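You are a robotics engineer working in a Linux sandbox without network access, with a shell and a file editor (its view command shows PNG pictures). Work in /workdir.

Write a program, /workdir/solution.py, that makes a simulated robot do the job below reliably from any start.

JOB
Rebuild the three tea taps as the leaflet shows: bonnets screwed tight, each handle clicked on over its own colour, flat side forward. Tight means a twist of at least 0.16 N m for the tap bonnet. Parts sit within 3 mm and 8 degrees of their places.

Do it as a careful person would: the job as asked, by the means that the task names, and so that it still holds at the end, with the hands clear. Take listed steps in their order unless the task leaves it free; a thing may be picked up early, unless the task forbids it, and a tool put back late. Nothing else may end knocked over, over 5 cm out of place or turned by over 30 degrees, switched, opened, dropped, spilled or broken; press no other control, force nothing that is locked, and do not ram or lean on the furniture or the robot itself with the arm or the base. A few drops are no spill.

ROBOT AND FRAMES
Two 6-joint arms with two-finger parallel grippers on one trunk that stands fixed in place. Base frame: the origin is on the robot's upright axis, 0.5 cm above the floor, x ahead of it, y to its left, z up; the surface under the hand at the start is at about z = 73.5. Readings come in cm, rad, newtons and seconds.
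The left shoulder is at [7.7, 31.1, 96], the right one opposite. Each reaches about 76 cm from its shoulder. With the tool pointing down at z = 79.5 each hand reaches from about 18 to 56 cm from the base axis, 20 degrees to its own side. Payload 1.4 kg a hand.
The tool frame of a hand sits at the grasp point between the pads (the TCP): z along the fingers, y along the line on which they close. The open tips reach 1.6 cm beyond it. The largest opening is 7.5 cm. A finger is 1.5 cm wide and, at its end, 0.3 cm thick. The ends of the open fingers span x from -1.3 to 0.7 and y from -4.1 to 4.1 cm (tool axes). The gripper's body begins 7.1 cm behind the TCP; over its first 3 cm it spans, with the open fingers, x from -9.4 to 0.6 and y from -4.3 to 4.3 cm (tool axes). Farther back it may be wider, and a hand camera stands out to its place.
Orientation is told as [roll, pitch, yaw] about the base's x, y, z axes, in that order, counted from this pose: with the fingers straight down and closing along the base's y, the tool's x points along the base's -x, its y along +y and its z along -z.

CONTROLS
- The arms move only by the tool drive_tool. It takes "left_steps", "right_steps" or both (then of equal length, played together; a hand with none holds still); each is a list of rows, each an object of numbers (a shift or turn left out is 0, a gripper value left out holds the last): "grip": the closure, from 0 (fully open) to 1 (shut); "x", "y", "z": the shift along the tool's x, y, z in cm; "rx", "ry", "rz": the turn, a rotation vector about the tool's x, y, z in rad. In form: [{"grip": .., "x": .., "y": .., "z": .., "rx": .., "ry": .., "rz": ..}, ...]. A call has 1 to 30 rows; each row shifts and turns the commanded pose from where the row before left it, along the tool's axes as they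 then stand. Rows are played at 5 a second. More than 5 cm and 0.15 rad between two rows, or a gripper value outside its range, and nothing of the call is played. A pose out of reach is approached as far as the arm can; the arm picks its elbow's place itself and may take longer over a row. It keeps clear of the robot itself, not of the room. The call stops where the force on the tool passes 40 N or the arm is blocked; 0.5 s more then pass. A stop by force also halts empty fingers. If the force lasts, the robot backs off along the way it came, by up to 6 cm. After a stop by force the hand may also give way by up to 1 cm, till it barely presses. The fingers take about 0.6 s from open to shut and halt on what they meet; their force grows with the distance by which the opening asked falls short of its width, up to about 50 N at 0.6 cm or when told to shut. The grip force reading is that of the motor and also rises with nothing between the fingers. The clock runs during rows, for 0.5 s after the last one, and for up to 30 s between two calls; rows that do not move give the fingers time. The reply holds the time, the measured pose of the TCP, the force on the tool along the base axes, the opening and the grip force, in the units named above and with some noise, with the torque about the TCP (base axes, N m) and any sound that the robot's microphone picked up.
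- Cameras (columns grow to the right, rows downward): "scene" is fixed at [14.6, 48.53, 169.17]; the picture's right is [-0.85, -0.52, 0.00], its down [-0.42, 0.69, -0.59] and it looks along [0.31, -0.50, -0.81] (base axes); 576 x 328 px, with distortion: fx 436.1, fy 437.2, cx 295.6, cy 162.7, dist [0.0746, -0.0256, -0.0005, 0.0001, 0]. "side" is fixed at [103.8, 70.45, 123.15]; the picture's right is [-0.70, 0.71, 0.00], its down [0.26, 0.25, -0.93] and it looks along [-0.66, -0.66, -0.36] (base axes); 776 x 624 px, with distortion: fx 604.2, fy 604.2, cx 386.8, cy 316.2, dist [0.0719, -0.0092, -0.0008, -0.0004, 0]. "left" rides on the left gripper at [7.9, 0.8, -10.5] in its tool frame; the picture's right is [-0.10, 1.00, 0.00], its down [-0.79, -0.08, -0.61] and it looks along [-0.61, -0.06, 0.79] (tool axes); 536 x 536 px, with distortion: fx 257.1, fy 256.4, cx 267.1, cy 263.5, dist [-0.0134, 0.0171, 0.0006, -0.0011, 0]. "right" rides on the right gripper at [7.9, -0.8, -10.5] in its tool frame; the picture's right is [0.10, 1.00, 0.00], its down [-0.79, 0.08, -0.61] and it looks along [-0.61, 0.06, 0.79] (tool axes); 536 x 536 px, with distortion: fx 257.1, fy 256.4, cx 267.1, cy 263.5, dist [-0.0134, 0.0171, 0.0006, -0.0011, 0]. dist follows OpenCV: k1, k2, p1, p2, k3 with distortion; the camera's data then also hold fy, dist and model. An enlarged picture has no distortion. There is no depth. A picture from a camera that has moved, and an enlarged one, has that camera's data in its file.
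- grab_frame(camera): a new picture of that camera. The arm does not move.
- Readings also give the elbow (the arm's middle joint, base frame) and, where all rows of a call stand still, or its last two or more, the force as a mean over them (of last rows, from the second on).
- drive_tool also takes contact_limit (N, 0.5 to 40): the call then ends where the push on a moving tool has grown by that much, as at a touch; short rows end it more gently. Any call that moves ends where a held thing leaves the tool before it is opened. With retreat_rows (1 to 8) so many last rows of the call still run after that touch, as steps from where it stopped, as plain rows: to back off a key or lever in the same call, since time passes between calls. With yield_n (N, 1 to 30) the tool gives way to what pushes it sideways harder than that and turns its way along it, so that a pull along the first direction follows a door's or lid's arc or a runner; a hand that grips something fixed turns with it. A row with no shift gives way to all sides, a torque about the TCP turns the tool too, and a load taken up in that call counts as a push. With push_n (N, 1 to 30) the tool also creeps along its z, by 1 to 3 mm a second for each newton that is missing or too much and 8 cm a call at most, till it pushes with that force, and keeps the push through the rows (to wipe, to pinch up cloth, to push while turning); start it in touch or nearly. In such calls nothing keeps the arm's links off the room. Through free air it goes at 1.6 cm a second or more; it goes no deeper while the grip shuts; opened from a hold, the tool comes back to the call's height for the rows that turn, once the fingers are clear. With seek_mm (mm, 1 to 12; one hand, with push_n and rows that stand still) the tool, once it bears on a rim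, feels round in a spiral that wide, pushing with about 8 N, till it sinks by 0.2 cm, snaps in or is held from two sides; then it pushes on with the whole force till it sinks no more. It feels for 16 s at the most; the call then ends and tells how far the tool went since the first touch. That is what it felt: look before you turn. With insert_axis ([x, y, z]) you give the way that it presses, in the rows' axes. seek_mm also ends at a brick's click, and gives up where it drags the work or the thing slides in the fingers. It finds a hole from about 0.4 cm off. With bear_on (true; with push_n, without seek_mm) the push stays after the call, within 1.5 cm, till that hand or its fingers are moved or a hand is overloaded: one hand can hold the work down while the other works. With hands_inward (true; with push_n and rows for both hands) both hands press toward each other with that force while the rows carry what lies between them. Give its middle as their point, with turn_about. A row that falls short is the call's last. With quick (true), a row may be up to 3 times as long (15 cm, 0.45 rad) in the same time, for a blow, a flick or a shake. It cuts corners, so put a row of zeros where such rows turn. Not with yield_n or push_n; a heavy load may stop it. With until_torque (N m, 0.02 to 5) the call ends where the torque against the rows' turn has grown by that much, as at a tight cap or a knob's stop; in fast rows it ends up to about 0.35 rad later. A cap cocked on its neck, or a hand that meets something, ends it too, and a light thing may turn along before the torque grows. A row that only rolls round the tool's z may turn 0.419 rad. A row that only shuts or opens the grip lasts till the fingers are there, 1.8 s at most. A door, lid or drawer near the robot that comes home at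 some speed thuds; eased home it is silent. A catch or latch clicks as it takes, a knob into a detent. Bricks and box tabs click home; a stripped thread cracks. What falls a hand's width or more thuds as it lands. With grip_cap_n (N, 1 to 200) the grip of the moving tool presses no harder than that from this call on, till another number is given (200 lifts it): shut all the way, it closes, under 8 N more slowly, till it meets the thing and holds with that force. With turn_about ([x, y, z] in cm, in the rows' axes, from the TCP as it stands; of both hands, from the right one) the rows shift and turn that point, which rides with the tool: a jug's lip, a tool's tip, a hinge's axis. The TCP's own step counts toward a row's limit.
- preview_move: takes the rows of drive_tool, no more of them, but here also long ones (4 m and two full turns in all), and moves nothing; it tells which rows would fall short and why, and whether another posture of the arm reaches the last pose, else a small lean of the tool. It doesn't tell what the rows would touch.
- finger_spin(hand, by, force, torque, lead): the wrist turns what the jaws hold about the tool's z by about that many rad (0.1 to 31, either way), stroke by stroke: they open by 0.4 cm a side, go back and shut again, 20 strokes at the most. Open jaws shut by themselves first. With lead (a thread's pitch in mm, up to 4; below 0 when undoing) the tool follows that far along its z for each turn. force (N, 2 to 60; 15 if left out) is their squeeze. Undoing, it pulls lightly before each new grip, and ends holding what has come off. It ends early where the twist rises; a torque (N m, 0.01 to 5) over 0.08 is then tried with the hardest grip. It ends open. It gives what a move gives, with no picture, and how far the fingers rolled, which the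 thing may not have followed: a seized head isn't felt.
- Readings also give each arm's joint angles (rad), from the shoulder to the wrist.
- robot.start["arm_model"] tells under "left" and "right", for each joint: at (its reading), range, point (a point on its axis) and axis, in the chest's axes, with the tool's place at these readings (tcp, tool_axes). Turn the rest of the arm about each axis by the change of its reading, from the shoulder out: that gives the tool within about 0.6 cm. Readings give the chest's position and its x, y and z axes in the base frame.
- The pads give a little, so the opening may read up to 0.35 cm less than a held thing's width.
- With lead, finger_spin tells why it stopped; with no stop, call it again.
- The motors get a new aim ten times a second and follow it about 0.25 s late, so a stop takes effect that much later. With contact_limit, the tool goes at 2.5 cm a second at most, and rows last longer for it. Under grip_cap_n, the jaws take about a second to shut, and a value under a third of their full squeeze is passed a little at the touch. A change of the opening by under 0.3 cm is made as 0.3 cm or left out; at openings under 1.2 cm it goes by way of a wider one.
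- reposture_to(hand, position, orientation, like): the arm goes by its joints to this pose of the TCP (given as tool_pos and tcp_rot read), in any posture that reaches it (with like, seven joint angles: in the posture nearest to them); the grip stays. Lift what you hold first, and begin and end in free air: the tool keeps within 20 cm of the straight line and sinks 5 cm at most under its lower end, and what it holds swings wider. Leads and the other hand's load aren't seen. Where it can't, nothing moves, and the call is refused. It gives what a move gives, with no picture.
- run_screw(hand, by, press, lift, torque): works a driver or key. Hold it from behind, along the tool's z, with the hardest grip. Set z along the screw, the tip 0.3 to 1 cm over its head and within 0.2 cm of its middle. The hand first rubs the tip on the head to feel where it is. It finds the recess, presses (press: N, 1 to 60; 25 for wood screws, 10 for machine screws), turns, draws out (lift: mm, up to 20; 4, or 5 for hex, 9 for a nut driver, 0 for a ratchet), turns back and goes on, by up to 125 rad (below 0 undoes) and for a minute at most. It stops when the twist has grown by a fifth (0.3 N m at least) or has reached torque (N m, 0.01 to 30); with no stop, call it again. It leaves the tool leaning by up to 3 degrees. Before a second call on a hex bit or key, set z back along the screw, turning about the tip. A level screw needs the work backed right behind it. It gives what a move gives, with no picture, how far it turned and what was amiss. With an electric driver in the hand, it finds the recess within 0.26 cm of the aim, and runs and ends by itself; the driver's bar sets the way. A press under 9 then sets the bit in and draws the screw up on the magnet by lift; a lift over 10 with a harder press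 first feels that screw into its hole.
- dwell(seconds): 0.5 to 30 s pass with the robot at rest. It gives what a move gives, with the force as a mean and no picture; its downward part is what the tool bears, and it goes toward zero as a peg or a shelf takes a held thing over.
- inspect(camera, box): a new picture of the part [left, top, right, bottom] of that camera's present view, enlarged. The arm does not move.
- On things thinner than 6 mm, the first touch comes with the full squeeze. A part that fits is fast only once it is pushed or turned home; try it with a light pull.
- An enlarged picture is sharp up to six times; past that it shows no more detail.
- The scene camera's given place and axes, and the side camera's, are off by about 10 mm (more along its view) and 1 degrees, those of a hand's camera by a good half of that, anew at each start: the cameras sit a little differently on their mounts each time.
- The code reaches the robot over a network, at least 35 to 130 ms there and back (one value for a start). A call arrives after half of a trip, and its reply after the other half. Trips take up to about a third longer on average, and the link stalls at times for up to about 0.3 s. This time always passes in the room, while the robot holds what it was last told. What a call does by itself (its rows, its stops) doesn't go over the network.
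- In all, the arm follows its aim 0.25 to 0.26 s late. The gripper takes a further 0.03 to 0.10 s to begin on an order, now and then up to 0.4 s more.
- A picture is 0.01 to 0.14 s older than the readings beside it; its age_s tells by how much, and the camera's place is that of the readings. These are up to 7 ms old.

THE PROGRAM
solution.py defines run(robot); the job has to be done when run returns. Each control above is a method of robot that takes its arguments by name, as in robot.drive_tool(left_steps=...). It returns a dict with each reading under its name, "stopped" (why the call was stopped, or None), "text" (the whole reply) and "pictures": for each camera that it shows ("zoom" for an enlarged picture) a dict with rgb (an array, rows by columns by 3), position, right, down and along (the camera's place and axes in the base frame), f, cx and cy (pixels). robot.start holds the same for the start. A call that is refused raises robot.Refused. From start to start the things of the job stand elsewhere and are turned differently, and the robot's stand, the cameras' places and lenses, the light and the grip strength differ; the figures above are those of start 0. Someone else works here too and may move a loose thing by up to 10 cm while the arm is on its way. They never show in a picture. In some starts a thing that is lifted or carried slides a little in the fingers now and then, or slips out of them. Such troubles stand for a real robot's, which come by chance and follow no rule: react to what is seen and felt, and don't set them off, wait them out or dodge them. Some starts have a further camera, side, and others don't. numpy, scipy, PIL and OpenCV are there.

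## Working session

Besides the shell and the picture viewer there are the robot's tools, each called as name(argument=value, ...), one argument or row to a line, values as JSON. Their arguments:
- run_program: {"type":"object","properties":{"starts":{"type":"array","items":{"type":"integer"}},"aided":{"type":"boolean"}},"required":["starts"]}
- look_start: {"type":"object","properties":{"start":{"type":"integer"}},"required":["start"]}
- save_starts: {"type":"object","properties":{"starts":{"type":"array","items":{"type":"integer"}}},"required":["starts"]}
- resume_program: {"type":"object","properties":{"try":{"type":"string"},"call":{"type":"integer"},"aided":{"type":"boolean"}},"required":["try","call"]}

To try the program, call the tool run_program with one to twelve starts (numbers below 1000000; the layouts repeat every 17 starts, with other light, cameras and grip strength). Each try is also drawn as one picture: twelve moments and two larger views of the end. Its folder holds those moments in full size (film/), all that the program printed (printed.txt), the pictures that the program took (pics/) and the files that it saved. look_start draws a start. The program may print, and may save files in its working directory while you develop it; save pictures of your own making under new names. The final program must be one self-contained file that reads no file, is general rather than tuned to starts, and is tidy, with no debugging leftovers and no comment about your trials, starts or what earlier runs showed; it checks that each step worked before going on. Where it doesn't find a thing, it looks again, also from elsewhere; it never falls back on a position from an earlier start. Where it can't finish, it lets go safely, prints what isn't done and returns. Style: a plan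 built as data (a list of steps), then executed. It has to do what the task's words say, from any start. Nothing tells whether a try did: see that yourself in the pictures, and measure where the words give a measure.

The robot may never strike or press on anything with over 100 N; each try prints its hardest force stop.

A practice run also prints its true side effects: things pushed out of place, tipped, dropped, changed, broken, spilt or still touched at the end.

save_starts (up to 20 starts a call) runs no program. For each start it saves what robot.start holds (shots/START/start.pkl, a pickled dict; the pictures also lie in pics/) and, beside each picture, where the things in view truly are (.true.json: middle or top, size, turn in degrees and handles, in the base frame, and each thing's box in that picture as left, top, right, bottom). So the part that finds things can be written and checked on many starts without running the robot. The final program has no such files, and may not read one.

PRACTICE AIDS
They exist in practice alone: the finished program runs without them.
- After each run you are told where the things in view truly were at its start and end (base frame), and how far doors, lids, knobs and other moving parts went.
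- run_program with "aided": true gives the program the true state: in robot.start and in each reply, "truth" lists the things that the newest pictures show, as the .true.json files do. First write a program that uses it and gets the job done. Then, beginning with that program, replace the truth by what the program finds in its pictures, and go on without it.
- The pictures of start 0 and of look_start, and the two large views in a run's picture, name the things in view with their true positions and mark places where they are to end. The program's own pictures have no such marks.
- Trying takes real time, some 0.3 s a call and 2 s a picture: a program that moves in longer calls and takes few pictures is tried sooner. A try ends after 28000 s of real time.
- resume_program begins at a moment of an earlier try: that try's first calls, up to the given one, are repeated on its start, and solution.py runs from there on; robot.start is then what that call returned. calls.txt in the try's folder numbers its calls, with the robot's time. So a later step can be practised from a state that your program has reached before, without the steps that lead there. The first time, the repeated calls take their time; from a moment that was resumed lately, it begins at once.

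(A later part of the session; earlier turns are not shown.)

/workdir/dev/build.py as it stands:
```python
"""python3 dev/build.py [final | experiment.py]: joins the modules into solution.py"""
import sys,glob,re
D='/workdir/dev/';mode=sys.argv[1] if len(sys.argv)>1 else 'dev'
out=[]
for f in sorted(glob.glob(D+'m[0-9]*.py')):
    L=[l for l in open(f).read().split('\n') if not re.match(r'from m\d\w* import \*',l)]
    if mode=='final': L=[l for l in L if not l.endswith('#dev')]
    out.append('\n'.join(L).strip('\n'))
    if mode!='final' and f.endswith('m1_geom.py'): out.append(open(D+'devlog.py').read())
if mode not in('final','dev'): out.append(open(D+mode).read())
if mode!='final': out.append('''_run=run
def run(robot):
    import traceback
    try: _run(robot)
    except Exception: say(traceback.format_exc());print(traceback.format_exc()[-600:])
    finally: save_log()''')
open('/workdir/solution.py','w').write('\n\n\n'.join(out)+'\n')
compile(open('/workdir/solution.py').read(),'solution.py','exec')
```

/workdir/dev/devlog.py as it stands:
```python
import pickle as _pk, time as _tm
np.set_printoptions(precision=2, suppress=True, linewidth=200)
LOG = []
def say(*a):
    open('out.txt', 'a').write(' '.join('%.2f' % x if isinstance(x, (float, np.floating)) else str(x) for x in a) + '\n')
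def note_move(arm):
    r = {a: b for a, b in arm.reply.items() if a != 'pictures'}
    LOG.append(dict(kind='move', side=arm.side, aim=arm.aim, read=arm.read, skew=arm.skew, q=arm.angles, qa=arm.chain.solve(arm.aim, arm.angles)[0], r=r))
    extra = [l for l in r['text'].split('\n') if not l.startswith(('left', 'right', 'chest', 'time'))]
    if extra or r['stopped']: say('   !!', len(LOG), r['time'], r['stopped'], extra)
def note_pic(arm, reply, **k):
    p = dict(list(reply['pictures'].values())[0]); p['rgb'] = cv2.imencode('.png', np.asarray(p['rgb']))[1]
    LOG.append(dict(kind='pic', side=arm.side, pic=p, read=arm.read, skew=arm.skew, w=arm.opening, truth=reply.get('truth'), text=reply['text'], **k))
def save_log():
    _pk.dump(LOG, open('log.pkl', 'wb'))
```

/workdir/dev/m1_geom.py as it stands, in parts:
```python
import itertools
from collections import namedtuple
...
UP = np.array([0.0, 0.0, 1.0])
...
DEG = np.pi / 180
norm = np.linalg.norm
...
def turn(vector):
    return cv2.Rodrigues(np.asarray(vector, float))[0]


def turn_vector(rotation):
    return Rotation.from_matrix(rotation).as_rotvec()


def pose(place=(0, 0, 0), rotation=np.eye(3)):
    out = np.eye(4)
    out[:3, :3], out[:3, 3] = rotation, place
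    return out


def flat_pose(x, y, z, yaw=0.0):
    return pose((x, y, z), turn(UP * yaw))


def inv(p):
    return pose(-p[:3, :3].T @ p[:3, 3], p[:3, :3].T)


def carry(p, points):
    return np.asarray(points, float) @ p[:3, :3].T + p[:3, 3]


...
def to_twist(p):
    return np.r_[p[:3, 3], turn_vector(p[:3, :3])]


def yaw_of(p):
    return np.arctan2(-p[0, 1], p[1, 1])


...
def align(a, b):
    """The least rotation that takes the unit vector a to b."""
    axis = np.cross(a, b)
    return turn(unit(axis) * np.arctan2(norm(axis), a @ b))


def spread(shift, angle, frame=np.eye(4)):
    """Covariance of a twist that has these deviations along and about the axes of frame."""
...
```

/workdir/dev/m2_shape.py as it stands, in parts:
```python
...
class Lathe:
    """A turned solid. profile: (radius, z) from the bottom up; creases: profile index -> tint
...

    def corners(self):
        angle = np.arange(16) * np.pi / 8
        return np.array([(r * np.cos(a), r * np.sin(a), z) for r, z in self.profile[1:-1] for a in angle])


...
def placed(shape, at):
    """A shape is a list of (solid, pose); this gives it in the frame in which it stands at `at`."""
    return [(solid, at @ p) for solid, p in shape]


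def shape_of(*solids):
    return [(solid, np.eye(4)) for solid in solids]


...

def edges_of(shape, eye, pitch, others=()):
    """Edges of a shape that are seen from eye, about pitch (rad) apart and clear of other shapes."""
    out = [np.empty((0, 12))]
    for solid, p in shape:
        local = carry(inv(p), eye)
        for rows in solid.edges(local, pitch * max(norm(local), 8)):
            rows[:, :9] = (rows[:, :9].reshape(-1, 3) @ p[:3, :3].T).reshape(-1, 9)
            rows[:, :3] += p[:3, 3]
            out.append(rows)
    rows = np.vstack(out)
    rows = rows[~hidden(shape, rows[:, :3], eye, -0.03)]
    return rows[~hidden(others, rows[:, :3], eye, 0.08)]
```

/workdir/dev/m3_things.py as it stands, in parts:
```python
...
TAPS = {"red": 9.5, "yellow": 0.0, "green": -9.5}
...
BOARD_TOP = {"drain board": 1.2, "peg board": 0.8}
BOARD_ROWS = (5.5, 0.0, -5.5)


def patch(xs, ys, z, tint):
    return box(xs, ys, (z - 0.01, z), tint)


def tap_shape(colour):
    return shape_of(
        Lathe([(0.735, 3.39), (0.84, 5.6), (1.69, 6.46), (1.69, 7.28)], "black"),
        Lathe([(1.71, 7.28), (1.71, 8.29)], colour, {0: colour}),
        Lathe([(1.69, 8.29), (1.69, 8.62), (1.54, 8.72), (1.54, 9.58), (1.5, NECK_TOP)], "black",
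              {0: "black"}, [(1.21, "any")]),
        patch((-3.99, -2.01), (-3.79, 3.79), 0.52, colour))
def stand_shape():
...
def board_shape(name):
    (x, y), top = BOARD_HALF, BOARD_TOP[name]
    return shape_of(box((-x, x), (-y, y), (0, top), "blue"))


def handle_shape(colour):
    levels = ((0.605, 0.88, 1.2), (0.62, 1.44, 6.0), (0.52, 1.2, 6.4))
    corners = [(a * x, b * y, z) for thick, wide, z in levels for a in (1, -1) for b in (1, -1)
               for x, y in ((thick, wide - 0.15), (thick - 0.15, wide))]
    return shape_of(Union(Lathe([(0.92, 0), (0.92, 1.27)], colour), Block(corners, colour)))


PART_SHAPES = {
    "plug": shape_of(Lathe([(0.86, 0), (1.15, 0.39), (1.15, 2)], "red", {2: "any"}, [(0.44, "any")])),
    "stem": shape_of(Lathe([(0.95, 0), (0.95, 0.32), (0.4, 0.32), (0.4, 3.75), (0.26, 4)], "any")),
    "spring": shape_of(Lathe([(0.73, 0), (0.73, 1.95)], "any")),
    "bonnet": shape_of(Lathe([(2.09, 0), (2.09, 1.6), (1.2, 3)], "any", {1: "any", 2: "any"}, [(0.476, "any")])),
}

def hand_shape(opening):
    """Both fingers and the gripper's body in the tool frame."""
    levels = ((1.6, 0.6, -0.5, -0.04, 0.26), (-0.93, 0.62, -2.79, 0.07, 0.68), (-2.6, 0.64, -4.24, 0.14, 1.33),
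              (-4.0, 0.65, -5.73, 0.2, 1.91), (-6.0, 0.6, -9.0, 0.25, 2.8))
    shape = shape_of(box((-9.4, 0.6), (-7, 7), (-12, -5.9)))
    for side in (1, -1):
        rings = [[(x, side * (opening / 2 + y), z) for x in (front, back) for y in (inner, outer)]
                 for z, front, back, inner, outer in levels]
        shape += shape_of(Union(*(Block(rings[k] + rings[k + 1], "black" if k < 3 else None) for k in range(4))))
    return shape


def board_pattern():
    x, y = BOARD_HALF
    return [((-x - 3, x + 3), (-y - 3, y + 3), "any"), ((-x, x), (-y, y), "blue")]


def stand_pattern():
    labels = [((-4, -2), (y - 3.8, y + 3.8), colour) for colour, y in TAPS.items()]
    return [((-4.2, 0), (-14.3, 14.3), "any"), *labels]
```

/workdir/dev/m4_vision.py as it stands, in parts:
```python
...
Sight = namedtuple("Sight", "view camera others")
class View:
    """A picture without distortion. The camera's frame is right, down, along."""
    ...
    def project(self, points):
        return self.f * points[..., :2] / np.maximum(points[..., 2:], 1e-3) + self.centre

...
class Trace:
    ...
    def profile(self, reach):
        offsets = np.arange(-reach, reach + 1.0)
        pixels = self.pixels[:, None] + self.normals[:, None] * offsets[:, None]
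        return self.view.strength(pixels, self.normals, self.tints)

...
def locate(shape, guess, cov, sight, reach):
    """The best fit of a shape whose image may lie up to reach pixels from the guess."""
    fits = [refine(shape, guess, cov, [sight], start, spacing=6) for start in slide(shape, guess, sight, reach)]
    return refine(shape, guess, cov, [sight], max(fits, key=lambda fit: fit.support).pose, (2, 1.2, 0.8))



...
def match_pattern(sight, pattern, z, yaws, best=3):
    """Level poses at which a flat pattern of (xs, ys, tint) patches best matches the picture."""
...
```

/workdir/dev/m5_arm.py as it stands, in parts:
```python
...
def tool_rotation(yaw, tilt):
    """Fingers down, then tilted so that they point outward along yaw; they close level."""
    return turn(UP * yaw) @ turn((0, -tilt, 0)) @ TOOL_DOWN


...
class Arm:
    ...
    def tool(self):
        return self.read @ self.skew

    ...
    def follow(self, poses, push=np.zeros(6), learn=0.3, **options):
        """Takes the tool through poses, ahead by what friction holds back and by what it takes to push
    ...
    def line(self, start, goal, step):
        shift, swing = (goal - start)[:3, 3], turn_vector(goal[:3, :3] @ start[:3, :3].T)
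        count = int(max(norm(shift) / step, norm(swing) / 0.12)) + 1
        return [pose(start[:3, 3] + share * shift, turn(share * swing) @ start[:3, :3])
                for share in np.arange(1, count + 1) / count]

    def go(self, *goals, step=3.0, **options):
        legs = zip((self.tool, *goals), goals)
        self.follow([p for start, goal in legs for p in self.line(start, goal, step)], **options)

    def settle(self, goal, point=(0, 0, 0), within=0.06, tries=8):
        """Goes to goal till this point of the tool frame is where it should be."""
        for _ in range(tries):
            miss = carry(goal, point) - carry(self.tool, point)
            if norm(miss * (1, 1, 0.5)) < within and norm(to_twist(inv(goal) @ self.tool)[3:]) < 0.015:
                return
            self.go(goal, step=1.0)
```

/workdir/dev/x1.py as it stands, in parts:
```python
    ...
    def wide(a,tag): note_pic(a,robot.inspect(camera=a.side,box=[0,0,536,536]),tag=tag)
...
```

View /workdir/tmp/a.png

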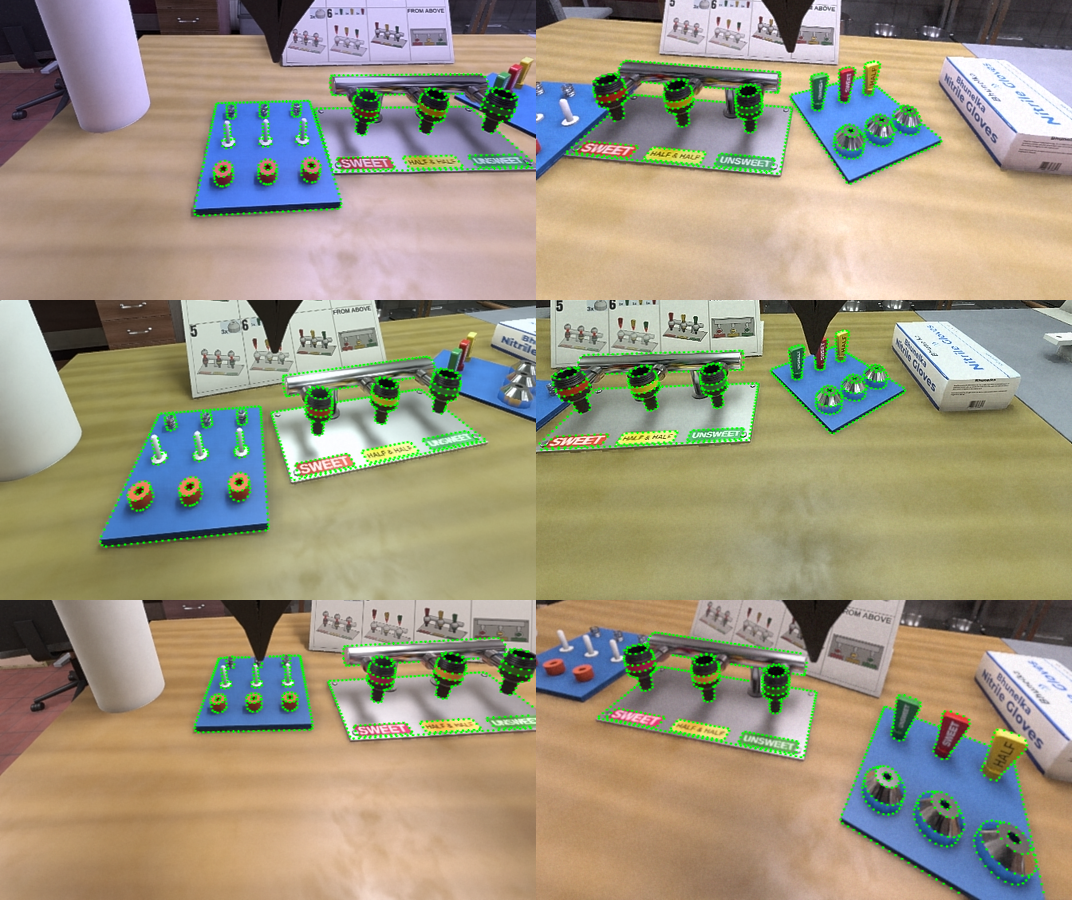

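```bash
cd /workdir/dev && python3 - <<'EOF'
p='m2_shape.py';s=open(p).read()
s=s.replace('''    def corners(self):
        angle = np.arange(16)''','''    def distance(self, places):
        flat = np.c_[norm(places[:, :2], axis=1), places[:, 2]]
        offset, way = flat[:, None] - self.profile[:-1], np.diff(self.profile, axis=0)
        share = np.clip((offset * way).sum(2) / (way ** 2).sum(1), 0, 1)
        inside = flat[:, 0] < np.interp(flat[:, 1], self.profile[1:-1, 1], self.profile[1:-1, 0], 0, 0)
        return norm(offset - share[..., None] * way, axis=2).min(1) * np.where(inside, -1, 1)

    def corners(self):
        angle = np.arange(16)''')
s=s.replace('''    def corners(self):
        return self.points
''','''    def distance(self, places):
        return (places @ self.faces[:, :3].T + self.faces[:, 3]).max(1)

    def corners(self):
        return self.points
''')
s=s.replace('''    def corners(self):
        return np.vstack([solid''','''    def distance(self, places):
        return distance_to(shape_of(*self.solids), places)

    def corners(self):
        return np.vstack([solid''')
s=s.replace('''def edges_of(''','''def distance_to(shape, places):
    return np.min([np.full(len(places), np.inf)] + [solid.distance(carry(inv(p), places)) for solid, p in shape], 0)


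def corners_of(shape):
    return np.vstack([np.empty((0, 3))] + [carry(p, solid.corners()) for solid, p in shape])


def edges_of(''')
open(p,'w').write(s)
p='m3_things.py';s=open(p).read()
s=s.replace('''BOARD_ROWS = (5.5, 0.0, -5.5)
''','''BOARD_ROWS = (5.5, 0.0, -5.5)

# column: where on its board; width: between the pads; hold: the pads' height on it; squeeze: N;
# seat: its height in the finished tap; entry: the height at which it first meets the tap.
Kind = namedtuple("Kind", "board column width hold squeeze seat entry")
KINDS = {
    "plug": Kind("drain board", -6.0, 2.3, 1.65, 12, 7.0, 9.7),
    "stem": Kind("drain board", 0.0, 0.8, 2.9, 20, 9.0, 9.8),
    "spring": Kind("drain board", 6.0, 1.5, 1.4, 10, 9.3, 13.0),
    "bonnet": Kind("peg board", -5.0, 4.2, 1.0, 25, 8.7, 10.5),
    "handle": Kind("peg board", 4.5, 2.9, 5.2, 40, 11.7, 13.0),
}
''')
s=s.replace('''"spring": shape_of(Lathe([(0.73, 0), (0.73, 1.95)], "any")),''','''"spring": shape_of(Lathe([(0.73, 0), (0.73, 1.95)], "any")),''')
s=s.replace('''def hand_shape(opening):''','''FIXTURE_SHAPES = {"stand": stand_shape(), **{name: board_shape(name) for name in BOARD_TOP}}


class Part:
    """A loose part. It lies at `at` in the frame of `on`: a board, the stand or a hand."""

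    def __init__(self, name, on, at):
        self.name, self.kind, self.on, self.at = name, KINDS[name], on, at
        self.colour, self.tap = "any", None

    @property
    def shape(self):
        return handle_shape(self.colour) if self.name == "handle" else PART_SHAPES[self.name]


@functools.cache
def hand_shape(opening):''').replace("def handle_shape","@functools.cache\ndef handle_shape")
open(p,'w').write(s)
p='m1_geom.py';s=open(p).read()
s=s.replace("import itertools","import functools\nimport itertools").replace('''def inv(p):''','''def raised(p, height):
    return pose(UP * height) @ p


def about(point, rotation):
    """The motion that turns things about a point."""
    return pose(point - rotation @ point, rotation)


def inv(p):''')
open(p,'w').write(s)
EOF
cat > m6_hand.py <<'EOF'
from m5_arm import *  #dev

# ---------------------------------------------------------------- a hand with its camera

PAD = np.array([-0.1, 0.0, 1.25])
TABLE_HEIGHT = 73.5
UPRIGHT_TILT = 23 * DEG


class Trouble(Exception):
    """A step did not work."""


def grip_pose(point, yaw, tilt):
    rotation = tool_rotation(yaw, tilt)
    return pose(point - rotation @ PAD, rotation)


class Hand(Arm):
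    """An arm that sees. Readings are off by more than the parts allow, so it keeps the places of the
    stand and the boards as its own camera last showed them, and looks again after every longer move."""

    def __init__(self, robot, side, parts):
        super().__init__(robot, side)
        self.parts, self.places, self.seen_from = parts, {}, {}
        self.outward = 1 if side == "left" else -1
        self.wide = View(robot.start["pictures"][side])
        self.mount = inv(self.read) @ self.wide.stated

    @property
    def camera(self):
        return self.tool @ self.mount

    def frame(self, name):
        return self.tool if name == self.side else self.places[name]

    def where(self, part):
        return self.frame(part.on) @ part.at

    def shape(self, name, but=None):
        """A board, the stand or this hand with the parts on it."""
        bare = hand_shape(round(self.opening, 1)) if name == self.side else FIXTURE_SHAPES[name]
        return bare + [s for part in self.parts if part.on == name and part is not but
                       for s in placed(part.shape, part.at)]

    def things(self, but=None):
        return [s for name, at in self.places.items() if name != but for s in placed(self.shape(name, but), at)]

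    def sight(self, view, but=None):
        return Sight(view, self.camera, self.things(but) + placed(self.shape(self.side, but), self.tool))

    def picture(self, points=None):
        """The whole view, or an enlargement that holds these points."""
        low, high = np.zeros(2), self.wide.size
        if points is not None:
            pixels = self.wide.project(carry(inv(self.camera), points))
            half = np.clip(np.ptp(pixels, axis=0).max() / 2 + 22, 60, high.min() / 2)
            middle = np.clip((pixels.min(0) + pixels.max(0)) / 2, half, high - half)
            low, high = middle - half, middle + half
        reply = self.robot.inspect(camera=self.side, box=[int(edge) for edge in (*low, *high)])
        note_pic(self, reply, mount=self.mount, places=dict(self.places), zoom=points is not None, parts=[(p.name, p.on, p.at, p.colour) for p in self.parts], fits=[])  #dev
        return View(reply["pictures"]["zoom"])

    def calibrate(self):
        """Finds how the camera sits on the hand from where it shows the fingers."""
        doubt = spread((0.35, 0.35, 0.7), 0.4 * DEG, self.mount)
        fit = locate(hand_shape(self.opening), np.eye(4), doubt, Sight(self.picture(), self.mount, ()), 36)
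        say('mount', self.side, to_twist(fit.pose) * [1, 1, 1, 57, 57, 57], fit.support)  #dev
        if fit.support > 0.55:
            self.mount = inv(fit.pose) @ self.mount
        return fit.support > 0.55

    def anchor(self, name, at):
        """What stands on the table is level: any lean that it seems to have is the hand's."""
        level = about(self.tool[:3, 3], align(at[:3, 2], UP))
        self.skew = inv(self.read) @ level @ self.tool
        self.places[name], self.seen_from[name] = level @ at, self.tool

    def find(self, name, view):
        """Searches a picture for the stand or a board."""
        sight = self.sight(view, name)
        if name == "stand":
            guesses = match_pattern(sight, stand_pattern(), TABLE_HEIGHT + 1, np.arange(-60, 61, 5) * DEG)
        else:
            spots = match_pattern(sight, board_pattern(), TABLE_HEIGHT + 1, np.arange(-45, 45, 5) * DEG)
            guesses = [spot @ flat_pose(0, 0, 0, k * np.pi / 2) for spot in spots for k in range(4)]
        fits = []
        for guess in (raised(guess, -1) for guess in guesses):
            doubt = spread(1.0, (0, 0, 0.1)) + spread(0.5, 3 * DEG, inv(guess) @ self.tool)
            fits.append(locate(self.shape(name), guess, doubt, sight, 10))
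        fit = max(fits, key=lambda fit: fit.support * min(fit.count, 150))
        say('find', self.side, name, np.array([f.support for f in fits]), fit.count)  #dev
        found = fit.support > 0.5 and fit.count > 100
        if found:
            self.anchor(name, fit.pose)
        return found

    def look(self, name, view=None):
        """Measures the place of the stand or a board afresh."""
        guess, gone = self.places[name], to_twist(inv(self.seen_from[name]) @ self.tool)
        far = min(norm(gone[:3]) + 15 * norm(gone[3:]), 25)
        doubt = spread(0.15 + 0.04 * far, (0.3 + 0.07 * far) * DEG, inv(guess) @ self.tool)
        fit = locate(self.shape(name), guess, doubt, self.sight(view or self.picture(), name), 8 + far)
        note_fit(name, fit)  #dev
        say('   look', len(LOG) - 1, name, fit.support, fit.count, 'shift', carry(fit.pose @ inv(guess), self.tool[:3, 3]) - self.tool[:3, 3], to_twist(inv(guess) @ fit.pose)[3:] / DEG)  #dev
        if fit.support > 0.45:
            self.anchor(name, fit.pose)
        return fit.support > 0.45

    def examine(self, part, doubt, reach=0.5):
        """Fits a part to an enlarged picture; doubt is a covariance in the part's frame."""
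        guess = self.where(part)
        view = self.picture(corners_of(placed(part.shape, guess)))
        pixels = reach * view.f / norm((guess - self.camera)[:3, 3])
        fit = locate(part.shape, guess, doubt, self.sight(view, part), pixels)
        note_fit(self.parts.index(part), fit)  #dev
        say('   examine', len(LOG) - 1, part.name, part.on, fit.support, fit.count, 'moved(tool)', (fit.pose - guess)[:3, 3] @ self.tool[:3, :3], turn_vector((fit.pose @ inv(guess))[:3, :3]) @ self.tool[:3, :3] / DEG, true_near(part, fit.pose))  #dev
        return fit._replace(pose=inv(self.frame(part.on)) @ fit.pose)

    def outline(self, opening):
        """Points all over the fingers, the gripper's body and the camera."""
        points = [carry(self.mount, list(itertools.product((-2, 0, 2), (-2, 0, 2), (-3, 0.5))))]
        for solid, _ in hand_shape(opening):
            for corners in (block.points for block in getattr(solid, "solids", [solid])):
                points += [(a + b) / 2 for a, b in itertools.combinations_with_replacement(corners, 2)]
        return np.unique(np.vstack(points).round(1), axis=0)

    def clearance(self, poses, points, but=None):
        """For each pose of the tool, how far these points of it stay from the table and the things."""
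        places = np.vstack([carry(p, points) for p in poses])
        table = min(self.places.values(), key=lambda at: norm((at - poses[0])[:3, 3]))[2, 3]
        gaps = np.minimum(distance_to(self.things(but), places), places[:, 2] - table)
        return gaps.reshape(len(poses), -1).min(1)

    def travel(self, goal, opening=None):
        """Up, across and down, as high as it takes to stay clear of things."""
        load = [corners_of(placed(part.shape, part.at))[::3] for part in self.parts if part.on == self.side]
        points = np.vstack([self.outline(round(max(self.opening, opening or 0), 1)), *load])
        ends = (self.tool, goal)
        for height in min(end[2, 3] for end in ends) + np.arange(0, 30, 1.5):
            tops = [raised(end, max(height - end[2, 3], 0)) for end in ends]
            if self.clearance(self.line(*tops, 1.5), points).min() > 1.8:
                break
        self.go(*tops, goal, opening=opening)
EOF
cat >> devlog.py <<'EOF'
def note_fit(what, fit):
    [e for e in LOG if e['kind'] == 'pic'][-1]['fits'].append((what, fit.pose, fit.support))
def true_near(part, at):
    T = [t for t in [e for e in LOG if e['kind'] == 'pic'][-1]['truth'] or [] if part.name in t['name']]
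    if not T: return ''
    c = carry(at, (0, 0, dict(plug=1, stem=1.6, spring=1, bonnet=1.5, handle=3.2)[part.name])); t = min(T, key=lambda t: norm(c - t['centre']))
    return 'TRUE %s tilt %s yaw %s d %s' % (t['centre'], t['tilt'], t['yaw'], (c - t['centre']).round(1))
EOF
cat > x2.py <<'EOF'
def radial(hand, point):
    return np.arctan2(*(point - hand.chain.points[0])[1::-1])

def grips(hand, point, yaws, tilts, opening, but=None):
    options = list(itertools.product(tilts, yaws))
    poses = [grip_pose(point, yaw, tilt) for tilt, yaw in options]
    margin = np.minimum(hand.chain.margin([p @ inv(hand.skew) for p in poses]), hand.chain.margin([raised(p, 6) @ inv(hand.skew) for p in poses]))
    gap = hand.clearance([raised(p,.3) for p in poses], hand.outline(opening), but)
    tilt, yaw = np.transpose(options)
    cost = (tilt - UPRIGHT_TILT) ** 2 * 2 + 0.5 * (yaw - 0.7*radial(hand, point)) ** 2 + 8 * np.maximum(0.35 - margin, 0) ** 2 + 3 * np.maximum(0.7 - gap, 0) ** 2
    return np.where(margin > 0.03, cost, np.inf).reshape(len(tilts), -1)

def servo(hand, name, goal, point, within=.08, tries=4):
    for k in range(tries):
        hand.settle(goal(), point, within)
        hand.look(name)
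        miss = carry(goal(), point) - carry(hand.tool, point)
        say('   servo miss', miss)
        if norm(miss * (1, 1, .5)) < within * 1.3: break

def lower(hand, goal, point, step=.35):
    stuck=0
    for k in range(30):
        left = hand.tool[2, 3] - goal[2, 3]
        if left < .08: return True
        z=hand.tool[2,3]
        hand.follow([raised(goal, max(left - step, 0))], push=np.r_[0,0,-2.*stuck,0,0,0], learn=0)
        say('      lower', len(LOG)-1, carry(hand.tool, point) - carry(goal, point), hand.force, hand.opening)
        stuck=stuck+1 if z-hand.tool[2,3]<.1 else 0
        if stuck>=3: return False

TILTS = np.arange(8, 54, 5) * DEG
YAWS = np.arange(-80, 81, 10) * DEG
def pick(hand, part, tap):
    kind = part.kind; board = part.on; opening = kind.width + (1.0 if part.name=='bonnet' else 1.6)
    point = lambda: carry(hand.where(part), UP * kind.hold)
    end = carry(hand.places['stand'], (0, TAPS[tap], kind.seat + kind.hold+1.5))
    y1, y2 = ([yaw_of(hand.where(part))], [yaw_of(hand.places['stand'])]) if part.name == 'handle' else (YAWS, YAWS)
    a, b = grips(hand, point(), y1, TILTS, opening, part), grips(hand, end, y2, TILTS, opening, 'stand')
    k = np.argmin(a.min(1) + b.min(1)); tilt = TILTS[k]; yaw = y1[a[k].argmin()] - yaw_of(hand.places[board]); yaw2 = y2[b[k].argmin()] - yaw_of(hand.places['stand'])
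    say('PICK', part.name, 'tilt', tilt / DEG, 'yaw', yaw / DEG, yaw2 / DEG, a[k].min(), b[k].min())
    goal = lambda: grip_pose(point(), yaw + yaw_of(hand.places[board]), tilt)
    top = corners_of(part.shape)[:, 2].max() - kind.hold + .7
    hand.travel(raised(goal(), top + 3.5), opening)
    hand.look(board)
    servo(hand, board, lambda: raised(goal(), top + .6), PAD, .12, 2)
    fit = hand.examine(part, spread((.15, .15, .02), (.003, .003, .05)))
    part.at = fit.pose
    hand.go(raised(goal(),.2), step=.5)
    servo(hand, board, goal, PAD)
    at = hand.where(part)
    hand.follow([hand.tool], opening=0, grip_cap_n=kind.squeeze, learn=0)
    say('   closed', hand.opening, hand.reply[hand.side + '_gripper_force'], hand.reply['time'], carry(hand.tool,PAD)-point())
    hand.look(board)
    part.on, part.at = hand.side, inv(hand.tool) @ hand.where(part)
    part.at[1, 3] -= carry(part.at, UP * kind.hold)[1]
    inhand = lambda: spread((.1, .05, .1), (.015, .04, .015), inv(part.at) @ pose(PAD))
    hand.examine(part, inhand())
    hand.go(raised(hand.tool, 2.5), step=.5)
    hand.examine(part, inhand())
    # place
    part.at = part.at @ flat_pose(0,0,0,yaw_of(inv(part.at)))
    seat = lambda z: hand.places['stand'] @ flat_pose(0, TAPS[tap], z, yaw2) @ inv(part.at)
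    clear=dict(plug=9.7,stem=10.5,spring=STEM[0]+4,bonnet=STEM[0]+4,handle=STEM[0]+4)[part.name]
    hand.travel(seat(clear + 3.5))
    hand.look('stand')
    part.at = hand.examine(part, inhand()).pose
    foot = part.at[:3, 3]
    servo(hand, 'stand', lambda: seat(clear + .4), foot)
    if part.name=='bonnet':
        hand.go(seat(clear-1.2),step=.4);servo(hand, 'stand', lambda: seat(clear -1.2), foot)
    hand.examine(part, inhand())
    depth=dict(plug=8.8,stem=7.7,spring=max(9.1,STEM[0]+.4),bonnet=8.5,handle=11)[part.name]
    ok=lower(hand, seat(depth), foot)
    hand.look('stand');fit=hand.examine(part, inhand())
    say('   lowered', ok, (inv(hand.places['stand'])@hand.tool@fit.pose)[:3,3])
    if part.name=='handle':
        for F in(8,12,16,20,25,30):
            g=seat(depth);g[2,3]=hand.tool[2,3]
            hand.follow([g],push=np.r_[0,0,-F,0,0,0],learn=0);say('   push',F,carry(inv(hand.places['stand'])@hand.tool,foot),hand.force)
            if 'click' in hand.reply['text']: break
        hand.examine(part, inhand())
    if part.name=='bonnet':
        axis=carry(hand.places['stand'],(0,TAPS[tap],0));g=hand.tool
        for k in range(1,5):
            p=about(axis,turn(-UP*k*.15))@g;p[2,3]=hand.tool[2,3]
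            hand.follow([p],push=np.r_[0,0,-4,0,0,0],learn=0);say('   turn',carry(inv(hand.places['stand'])@hand.tool,foot),hand.force,hand.torque)
        hand.examine(part, inhand())
    hand.follow([hand.tool], learn=0)
    part.on, part.at = 'stand', flat_pose(0, TAPS[tap], (inv(hand.places['stand'])@hand.tool@fit.pose)[2,3])
    hand.follow([hand.tool]*3, opening=opening, learn=0)
    hand.go(raised(hand.tool, 4), step=.7)
    hand.look('stand')
    fit=hand.examine(part, spread((.05,.05,1),.02),1);say('   now at',fit.pose[:3,3]);part.at=fit.pose
    if part.name=='stem': STEM[0]=fit.pose[2,3]
    if part.name=='plug': part.at=flat_pose(0,TAPS[tap],7.2)
STEM=[9.]
def setup(robot):
    parts = [Part(name, kind.board, pose((kind.column, y, BOARD_TOP[kind.board]))) for name, kind in KINDS.items() for y in BOARD_ROWS]
    L, R = hands = [Hand(robot, side, parts) for side in ('left', 'right')]
    for hand, board in zip(hands, BOARD_TOP):
        hand.go(pose((32, 25 * hand.outward, 96), tool_rotation(0, -5 * DEG)));hand.calibrate()
        hand.go(pose((34, 18 * hand.outward, 98), tool_rotation(0, 25 * DEG)), opening=0)
        v = hand.picture();hand.find(board, v);hand.find('stand', v)
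    return parts,L,R
def park(hand): hand.travel(pose((30,33*hand.outward,96),tool_rotation(0,20*DEG)))
def run(robot):
    parts,L,R=setup(robot)
    park(R)
    for k in(1,4,7): pick(L,parts[k],'yellow')
    park(L)
    pick(R,parts[10],'yellow')
EOF
python3 build.py x2.py
```

```text
(no output)
```

run_program(
  starts=[0],
  aided=true,
)

```text
start 0: the program ran to its end; ended at 255 s after 284 calls; force stops 0; side effects: none; picture: runs/009_start0/film.png
truly, at the start (base frame, cm): rubber seat plug middle [45.0, 25.1, 75.7], turned -89.0 degrees; white stem middle [51.0, 25.2, 76.3], turned -89.0 degrees; steel spring middle [57.0, 25.2, 75.7], turned -89.0 degrees; rubber seat plug middle [45.1, 19.6, 75.7], turned -89.0 degrees; white stem middle [51.1, 19.7, 76.3], turned -89.0 degrees; steel spring middle [57.1, 19.7, 75.7], turned -89.0 degrees; rubber seat plug middle [45.1, 14.1, 75.7], turned -89.0 degrees; white stem middle [51.1, 14.2, 76.3], turned -89.0 degrees; steel spring middle [57.1, 14.2, 75.7], turned -89.0 degrees; tap bonnet middle [50.8, -27.1, 75.8], turned -61.0 degrees; red tap handle middle [61.7, -27.3, 77.5], turned -61.0 degrees; tap bonnet middle [53.4, -31.9, 75.8], turned -61.0 degrees; yellow tap handle middle [64.4, -32.1, 77.5], turned -61.0 degrees; tap bonnet middle [56.0, -36.7, 75.8], turned -61.0 degrees; green tap handle middle [59.1, -22.5, 77.5], turned -61.0 degrees; kitchen roll middle [60.6, 46.2, 85.0], turned -91.0 degrees
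truly, at the end (base frame, cm): rubber seat plug middle [45.0, 25.1, 75.7], turned -89.0 degrees; white stem middle [51.0, 25.2, 76.3], turned -89.0 degrees; steel spring middle [57.0, 25.2, 75.7], turned -89.0 degrees; rubber seat plug middle [50.4, -3.7, 81.5], turned -122.0 degrees; white stem middle [52.2, -18.7, 74.5], turned 125.0 degrees; steel spring middle [55.1, -19.9, 74.3], turned -66.0 degrees; rubber seat plug middle [45.1, 14.1, 75.7], turned -89.0 degrees; white stem middle [51.1, 14.2, 76.3], turned -89.0 degrees; steel spring middle [57.1, 14.2, 75.7], turned -89.0 degrees; tap bonnet middle [50.8, -27.1, 75.8], turned -61.0 degrees; red tap handle middle [61.7, -27.3, 77.5], turned -61.0 degrees; tap bonnet middle [53.2, -31.8, 75.8], turned -67.0 degrees; yellow tap handle middle [64.4, -32.1, 77.5], turned -61.0 degrees; tap bonnet middle [56.1, -36.7, 75.8], turned -61.0 degrees; green tap handle middle [59.1, -22.5, 77.5], turned -61.0 degrees; blue drain board middle [51.1, 19.7, 74.1], turned -89.0 degrees
```

```bash
cd /workdir && grep -v pattern runs/009_start0/out.txt | sed 's/  */ /g'
```

```text
mount left [-0.28 -0.2 0.33 -0.18 -0.12 0.07] 0.84
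find left drain board [0.73 0.38 0.49 0.39 0.23 0.27 0.22 0.3 0.38 0.26 0.24 0.22] 290
find left stand [0.67 0.19 0.18] 399
mount right [-0.04 0.76 -0.85 -0.24 0.02 -0.34] 0.75
find right peg board [0.71 0.24 0.29 0.24 0.22 0.18 0.22 0.16 0.21 0.22 0.22 0.22] 291
find right stand [0.66 0.19 0.21] 435
PICK plug tilt 28.00 yaw -8.50 -27.02 0.02 0.02
 look 10 drain board 0.73 489 shift [-0.1 0.32 -0.03] [-0.66 0.74 -0.03]
 look 15 drain board 0.68 475 shift [ 0.02 -0.01 -0.01] [-0.03 -0.07 0.13]
 servo miss [ 0.13 -0.02 0.07]
 examine 16 plug drain board 0.62 259 moved(tool) [ 0. -0.01 -0. ] [ 0.02 -0.04 -0.01] TRUE [45.1, 19.6, 75.7] tilt 0 yaw -89.0 d [ 0.3 0.2 -0.6]
 look 21 drain board 0.66 477 shift [-0.05 -0.02 -0.01] [ 0.05 0.04 -0.13]
 servo miss [-0.12 -0.01 -0.1 ]
 look 28 drain board 0.66 468 shift [0.04 0.02 0.01] [-0.02 -0.1 0.04]
 servo miss [-0.03 0.02 -0.04]
 closed 2.22 6.20 32.60 [0.03 0. 0.04]
 look 30 drain board 0.67 433 shift [-0.01 0.01 0. ] [-0.02 0.06 0.04]
 examine 31 plug left 0.42 177 moved(tool) [-0.17 -0.05 0.24] [-0.11 -0.29 0.05] TRUE [45.1, 19.6, 75.7] tilt 0 yaw -89.0 d [ 0.5 0.1 -0.7]
 examine 33 plug left 0.45 215 moved(tool) [-0.09 -0.05 0.13] [ 0.08 -0.03 -0.05] TRUE [44.9, 19.6, 78.0] tilt 0 yaw -89.0 d [ 0.5 0.1 -0.6]
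 look 35 stand 0.65 640 shift [0.94 0.37 0.18] [-0.46 -0.28 -0.37]
 examine 36 plug left 0.40 215 moved(tool) [-0.11 -0.06 0.15] [ 0.18 -0.09 -0.11] TRUE [49.2, -3.8, 87.4] tilt 1 yaw -109.0 d [ 0.5 0. -0.3]
 look 41 stand 0.61 677 shift [ 0.11 0.18 -0.04] [-0.03 0.08 0.24]
 servo miss [ 0.09 0.22 -0.15]
 look 44 stand 0.61 681 shift [ 0.08 0.07 -0.02] [ 0.03 -0.03 0.09]
 servo miss [0.06 0.08 0.05]
 examine 45 plug left 0.40 216 moved(tool) [ 0.04 0.01 -0.05] [-0.23 0.1 0.12] TRUE [50.1, -3.6, 84.7] tilt 0 yaw -109.0 d [ 0.6 0.3 -0.4]
 lower 46 [-0.01 -0.14 0.97] [ 0.7 -0.1 1.2] 2.11
 lower 47 [-0.02 -0.07 0.69] [-0.8 0.2 -0.4] 2.11
 lower 48 [ 0.01 -0.06 0.56] [-1.9 0.9 -0.2] 2.11
 lower 49 [ 0.04 -0.13 0.15] [-2.4 1.2 0.3] 2.11
 lower 50 [ 0.05 -0.12 0.11] [-2.1 1.5 0.5] 2.11
 lower 51 [-0.01 -0.13 -0.04] [-1.2 1. 1.9] 2.11
 look 52 stand 0.63 714 shift [-0.11 -0.03 -0.03] [ 0.06 -0.05 -0.04]
 examine 53 plug left 0.44 132 moved(tool) [-0.1 -0. 0.13] [-0.12 -0.33 0.06] TRUE [50.2, -3.6, 83.4] tilt 0 yaw -109.0 d [ 0.7 0.1 -0.4]
 lowered True [ 0.23 -0.17 8.73]
 look 57 stand 0.62 694 shift [ 0.04 -0.03 0.11] [-0.15 0. -0.12]
 examine 58 plug stand 0.10 249 moved(tool) [-0.39 0.01 -0.72] [ 1.24 0.62 -0.64] TRUE [50.2, -3.6, 81.5] tilt 0 yaw -117.0 d [0.6 0.2 2.5]
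 now at [ 0.01 -0. 9.62]
PICK stem tilt 33.00 yaw -8.54 -26.82 0.06 0.06
 look 60 drain board 0.72 445 shift [ 0.04 0.19 -0.09] [0.5 0.34 0.06]
 look 63 drain board 0.70 510 shift [-0.02 -0. 0.03] [-0.01 0.05 0.07]
 servo miss [-0.05 0.06 -0.03]
 examine 64 stem drain board 0.78 184 moved(tool) [ 0. -0. -0.02] [-0.05 0.21 0.04] TRUE [51.1, 19.7, 76.3] tilt 0 yaw -89.0 d [ 0.3 0.1 -0.6]
 look 72 drain board 0.69 536 shift [ 0.01 -0. 0.01] [-0.01 -0.04 -0.03]
 servo miss [-0.03 0.03 -0.01]
 closed 1.22 0.00 69.90 [ 0.02 -0.03 -0.02]
 look 74 drain board 0.66 547 shift [-0.01 -0. -0.03] [ 0.02 0.05 -0.06]
 examine 75 stem left 0.62 198 moved(tool) [-0.05 -0.03 0.1 ] [ 0.13 1.25 -0.09] TRUE [51.1, 19.6, 76.3] tilt 0 yaw -89.0 d [ 0.4 0.1 -0.7]
 examine 77 stem left 0.78 175 moved(tool) [ 0.01 -0.02 -0. ] [-0.06 0.27 0.03] TRUE [50.9, 19.7, 78.5] tilt 0 yaw -89.0 d [ 0.4 0.1 -0.6]
 look 79 stand 0.63 560 shift [-0.08 -0.12 -0.13] [-0.36 -0.33 -0.02]
 examine 80 stem left 0.70 175 moved(tool) [ 0.01 -0.02 -0. ] [ 0.04 0.35 -0.03] TRUE [50.3, -3.5, 89.1] tilt 0 yaw -109.0 d [ 0.4 0.1 -0.4]
 look 89 stand 0.61 659 shift [ 0.05 -0.02 0. ] [ 0.02 -0.02 -0. ]
 servo miss [ 0.11 -0.1 0.09]
 look 98 stand 0.61 659 shift [-0.02 0.03 -0. ] [-0.02 0.01 -0.05]
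 servo miss [-0.11 0.05 -0.1 ]
 look 102 stand 0.60 658 shift [-0.02 -0.03 0.01] [-0.06 0.05 0.07]
 servo miss [-0.07 0. -0.05]
 examine 103 stem left 0.74 175 moved(tool) [ 0.01 -0. -0.01] [-0.07 -0.09 0.04] TRUE [50.3, -3.6, 86.1] tilt 1 yaw -109.0 d [ 0.4 0.1 -0.3]
 lower 104 [ 0.08 -0.05 3.07] [-0.5 0.3 0.9] 0.69
 lower 105 [ 0.13 -0. 2.92] [0.6 0.1 0. ] 0.69
 lower 106 [ 0.09 -0.05 2.65] [0. 0. 0.6] 0.69
 lower 107 [0.1 0.04 2.3 ] [ 2.1 -1.1 1.4] 0.69
 lower 108 [ 0.02 -0.03 1.97] [-0.1 0. 0.1] 0.69
 lower 109 [-0.05 0.11 1.28] [-0.7 0.9 0. ] 0.69
 lower 110 [ 0.03 -0.09 1.28] [ 1.3 -1.1 1.3] 0.69
 lower 111 [0.2 0.08 1.12] [-1.1 0.1 1.7] 0.70
 lower 112 [ 0.16 -0.21 1.19] [ 2.6 -0.5 1.6] 0.70
 lower 113 [ 0.19 -0.06 1.11] [ 0.4 -0.6 1.2] 0.70
 lower 114 [ 0.2 -0.03 1.04] [0.5 1. 8.5] 0.70
 look 115 stand 0.61 706 shift [ 0.02 0.09 -0.13] [ 0.15 0.19 -0.09]
 examine 116 stem left 0.79 51 moved(tool) [ 0.14 0.01 -0.18] [-0.06 1.92 0.05] TRUE [50.4, -3.7, 84.1] tilt 0 yaw -109.0 d [ 0.3 0.2 -0.5]
 lowered False [ 0.01 -0.01 8.94]
 look 120 stand 0.62 646 shift [ 0.03 -0.09 0.17] [-0.08 -0.29 0.17]
 examine 121 stem stand 0.76 122 moved(tool) [-0.02 0. -0.05] [-0.04 -0.4 0.03] TRUE [50.4, -3.7, 84.1] tilt 0 yaw -109.0 d [ 0.3 0.2 -0.1]
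 now at [-0.01 0.01 9.1 ]
PICK spring tilt 28.00 yaw -8.59 -26.90 0.02 0.02
 look 123 drain board 0.71 356 shift [-0.03 0.21 0.09] [-0.12 0.51 -0.18]
 look 127 drain board 0.68 396 shift [ 0. -0.01 0.1 ] [ 0.12 -0.11 0.18]
 servo miss [0. 0.02 0.17]
 examine 128 spring drain board 0.42 108 moved(tool) [ 0.11 0.02 -0.08] [-0.04 -0.02 0.02] TRUE [57.1, 19.7, 75.7] tilt 0 yaw -89.0 d [ 0.1 0.2 -0.4]
 look 138 drain board 0.69 407 shift [-0.06 -0.03 -0.05] [-0. 0.09 -0.12]
 servo miss [ 0.21 -0.07 0.13]
 look 142 drain board 0.67 411 shift [-0. -0.06 -0.04] [0.1 0.07 0.02]
 servo miss [ 0. -0.03 -0.01]
 closed 1.90 0.00 128.20 [-0.08 0.05 -0.01]
 look 144 drain board 0.68 411 shift [-0.01 -0. 0. ] [-0.13 -0.04 -0.05]
 examine 145 spring left 0.34 158 moved(tool) [ 0.13 -0. -0.15] [ 0.45 1.41 -0.25] TRUE [57.1, 19.8, 75.7] tilt 0 yaw -89.0 d [-0.1 0.1 -0.4]
 examine 147 spring left 0.41 76 moved(tool) [-0.22 0. 0.02] [ 0.26 -3.37 -0.14] TRUE [56.8, 19.8, 77.7] tilt 1 yaw -89.0 d [ 0.2 0.1 -0.4]
 look 149 stand 0.65 550 shift [-0.02 0.07 0.02] [-0.16 -0.37 -0.04]
 examine 150 spring left 0.38 77 moved(tool) [-0.16 0.01 -0.1 ] [ 0.18 -3.28 -0.11] TRUE [50.4, -4.0, 91.6] tilt 0 yaw -109.0 d [ 0.3 0.3 -0.1]
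 look 158 stand 0.61 665 shift [0.03 0.29 0.16] [-0.25 -0.03 0.27]
 servo miss [0.01 0.26 0.1 ]
 look 163 stand 0.63 662 shift [-0.04 -0.22 -0.03] [-0.01 -0.04 -0.18]
 servo miss [ 0.01 -0.25 0.07]
 look 172 stand 0.62 664 shift [-0.07 -0.1 0.01] [-0.07 0.04 -0.11]
 servo miss [ 0.01 -0.23 0.14]
 look 181 stand 0.62 659 shift [ 0.12 0.2 -0.02] [ 0.08 -0.02 0.06]
 servo miss [ 0.25 -0.05 -0.06]
 examine 182 spring left 0.41 77 moved(tool) [-0.1 -0. 0.17] [ 0.71 -0.89 -0.33] TRUE [50.1, -3.7, 87.9] tilt 3 yaw -109.0 d [ 0.5 0.4 -0.1]
 lower 183 [-0.03 -0.14 3.82] [-1.8 1.9 -0.8] 1.47
 lower 184 [ 0.05 -0.15 3.45] [ 1. -1. 0.3] 1.47
 lower 185 [-0.05 -0.15 2.99] [ 3.4 -3.2 0.9] 1.47
 lower 186 [ 0. -0.14 2.47] [-1.4 -0.3 -0.5] 1.47
 lower 187 [ 0.06 -0.15 2.27] [ 3.6 -3.3 0.6] 1.47
 lower 188 [-0.08 -0.12 1.65] [-3.2 1.7 -0.9] 1.47
 lower 189 [ 0.13 -0.14 1.71] [ 1.5 -2.4 1.1] 1.47
 lower 190 [-0.25 0.1 0.97] [ 1.7 -1.7 0.8] 1.47
 lower 191 [-0.07 -0.05 0.79] [-0.7 1.7 0.9] 1.47
 lower 192 [ 0.05 -0.11 0.44] [0.6 0.4 0.2] 1.47
 lower 193 [-0.01 -0.17 0.15] [0.1 0.5 1. ] 1.47
 lower 194 [ 0.04 -0.11 0.14] [ 0. -0.8 0.5] 1.47
 lower 195 [-0.12 -0.02 -0.14] [ 2.4 -1.6 2.8] 1.47
 look 196 stand 0.61 719 shift [ 0. -0.06 -0.07] [0.02 0.2 0.11]
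 examine 197 spring left 0.23 14 moved(tool) [0.11 0.04 0.1 ] [-0.03 0.26 -0.01] TRUE [50.2, -3.7, 83.8] tilt 2 yaw -109.0 d [ 0.4 0.5 -0.2]
 lowered True [-0.15 0.09 9.3 ]
 look 201 stand 0.62 679 shift [-0.08 -0.12 0.05] [-0.01 -0.09 -0.2 ]
 examine 202 spring stand 0.49 55 moved(tool) [ 0.24 -0.05 0.34] [-0.13 -1.03 0.06] TRUE [50.3, -3.7, 83.8] tilt 0 yaw -109.0 d [ 0.3 0.2 -0.5]
 now at [-0.09 -0.01 8.9 ]
PICK bonnet tilt 23.00 yaw -39.90 20.00 0.01 0.00
 look 205 peg board 0.66 609 shift [-0.32 -0.12 0.12] [-0.26 -0.26 -0.02]
 look 207 peg board 0.66 628 shift [-0.01 -0. -0.04] [-0.1 -0.06 0.02]
 servo miss [0.01 0.02 0.07]
 examine 208 bonnet peg board 0.51 417 moved(tool) [ 0.04 -0.03 -0.09] [ 0.05 -0. -0.02] TRUE [53.4, -31.9, 75.8] tilt 0 yaw -61.0 d [ 0.2 0.1 -0.4]
 look 211 peg board 0.64 610 shift [ 0.02 -0.06 -0.01] [ 0.18 0.03 -0.11]
 servo miss [ 0.01 0.01 -0.07]
 closed 4.10 24.00 190.70 [-0. -0.13 0.11]
 look 213 peg board 0.65 585 shift [-0.01 -0.13 0.04] [-0.15 -0.03 -0.16]
 examine 214 bonnet right 0.54 349 moved(tool) [-0.01 -0.01 0.01] [ 0.13 -0.22 -0.05] TRUE [53.4, -31.9, 75.8] tilt 0 yaw -61.0 d [ 0.2 -0.1 -0.4]
 !! 216 193.80 stopped in row 6 (right hand): the held thing left the tool; the commanded pose is now the measured one ['stopped in row 6 (right hand): the held thing left the tool; the commanded pose is now the measured one']
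 examine 216 bonnet right 0.10 384 moved(tool) [0.29 0.12 0.22] [ 0.08 1. -0.03] TRUE [53.2, -31.8, 75.8] tilt 0 yaw -67.0 d [ 0.3 -0.1 2.1]
 look 218 stand 0.60 624 shift [ 0.13 -0.33 0.1 ] [0.84 0.27 0.24]
 examine 219 bonnet right 0.10 344 moved(tool) [-0.21 -0.18 -0.26] [-1.63 4.09 0.7 ] TRUE [50.8, -27.1, 75.8] tilt 0 yaw -61.0 d [-0.6 23.3 15.2]
 look 227 stand 0.63 694 shift [0.03 0.13 0. ] [ 0.05 -0.15 0.05]
 servo miss [0.05 0.09 0.07]
 look 230 stand 0.62 694 shift [ 0.03 -0.01 -0. ] [-0.12 0.05 -0. ]
 servo miss [0.08 0.03 0.06]
 look 240 stand 0.62 691 shift [-0.05 -0.03 -0.23] [-0.18 0.22 -0.01]
 servo miss [-0.43 -0.22 -1.06]
 look 249 stand 0.63 692 shift [ 0.01 -0.08 -0.01] [ 0.07 0.08 -0.02]
 servo miss [-0.42 -0.24 -1.02]
 look 258 stand 0.62 691 shift [ 0.04 -0.04 -0.01] [-0.06 0.04 -0.06]
 servo miss [-0.41 -0.27 -1.04]
 look 267 stand 0.62 691 shift [ 0.05 -0.05 0.01] [ 0.05 -0.04 -0.12]
 servo miss [-0.39 -0.33 -1.03]
 examine 268 bonnet right 0.10 379 moved(tool) [ 0.17 -0.23 0.25] [-0.86 -1.95 0.67] TRUE [50.8, -27.1, 75.8] tilt 0 yaw -61.0 d [ 0.1 23.2 11.4]
 lower 269 [0.38 0.29 4.46] [-3.2 -1.9 6.8] 0.10
 lower 270 [0.25 0.24 4.37] [2. 0.5 9.5] 0.10
 lower 271 [0.23 0.23 4.32] [-0.8 -0.6 9.2] 0.10
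 look 272 stand 0.62 696 shift [-0.06 0. -0.05] [-0.07 0.08 -0. ]
 examine 273 bonnet right 0.10 371 moved(tool) [ 0.11 -0.14 0.27] [-0.33 1.15 0.28] TRUE [50.8, -27.1, 75.8] tilt 0 yaw -61.0 d [ 0.1 23.3 11.3]
 lowered False [ 0.37 0.1 12.59]
 turn [ 0.2 0.31 12.9 ] [-2.8 -2.2 9.9] [ 0. -0.06 0.08]
 turn [ 0.18 0.19 12.92] [-3.2 -0.5 9.6] [-0.01 -0.07 0.06]
 turn [ 0.16 0.09 12.93] [-2.2 -1.8 9.7] [ 0.02 -0.03 0.04]
 turn [ 0.16 -0.12 12.91] [-2.7 -2.8 9.9] [-0.03 -0.07 0.06]
 examine 278 bonnet right 0.14 335 moved(tool) [-0.27 -0.23 -0.28] [-0.01 0.99 0.15] TRUE [50.8, -27.1, 75.8] tilt 0 yaw -61.0 d [-0.1 22.9 12. ]
 !! 281 252.30 None ['heard: thud']
 look 282 stand 0.55 766 shift [-0.02 -0.1 0.34] [-0.93 0.12 -0.04]
 examine 283 bonnet stand 0.15 361 moved(tool) [0.24 0.05 0.55] [ 0.06 -0.54 0.04] TRUE [50.8, -27.1, 75.8] tilt 0 yaw -61.0 d [-0.4 23.1 11.2]
 now at [-0.02 -0.02 12.15]
```

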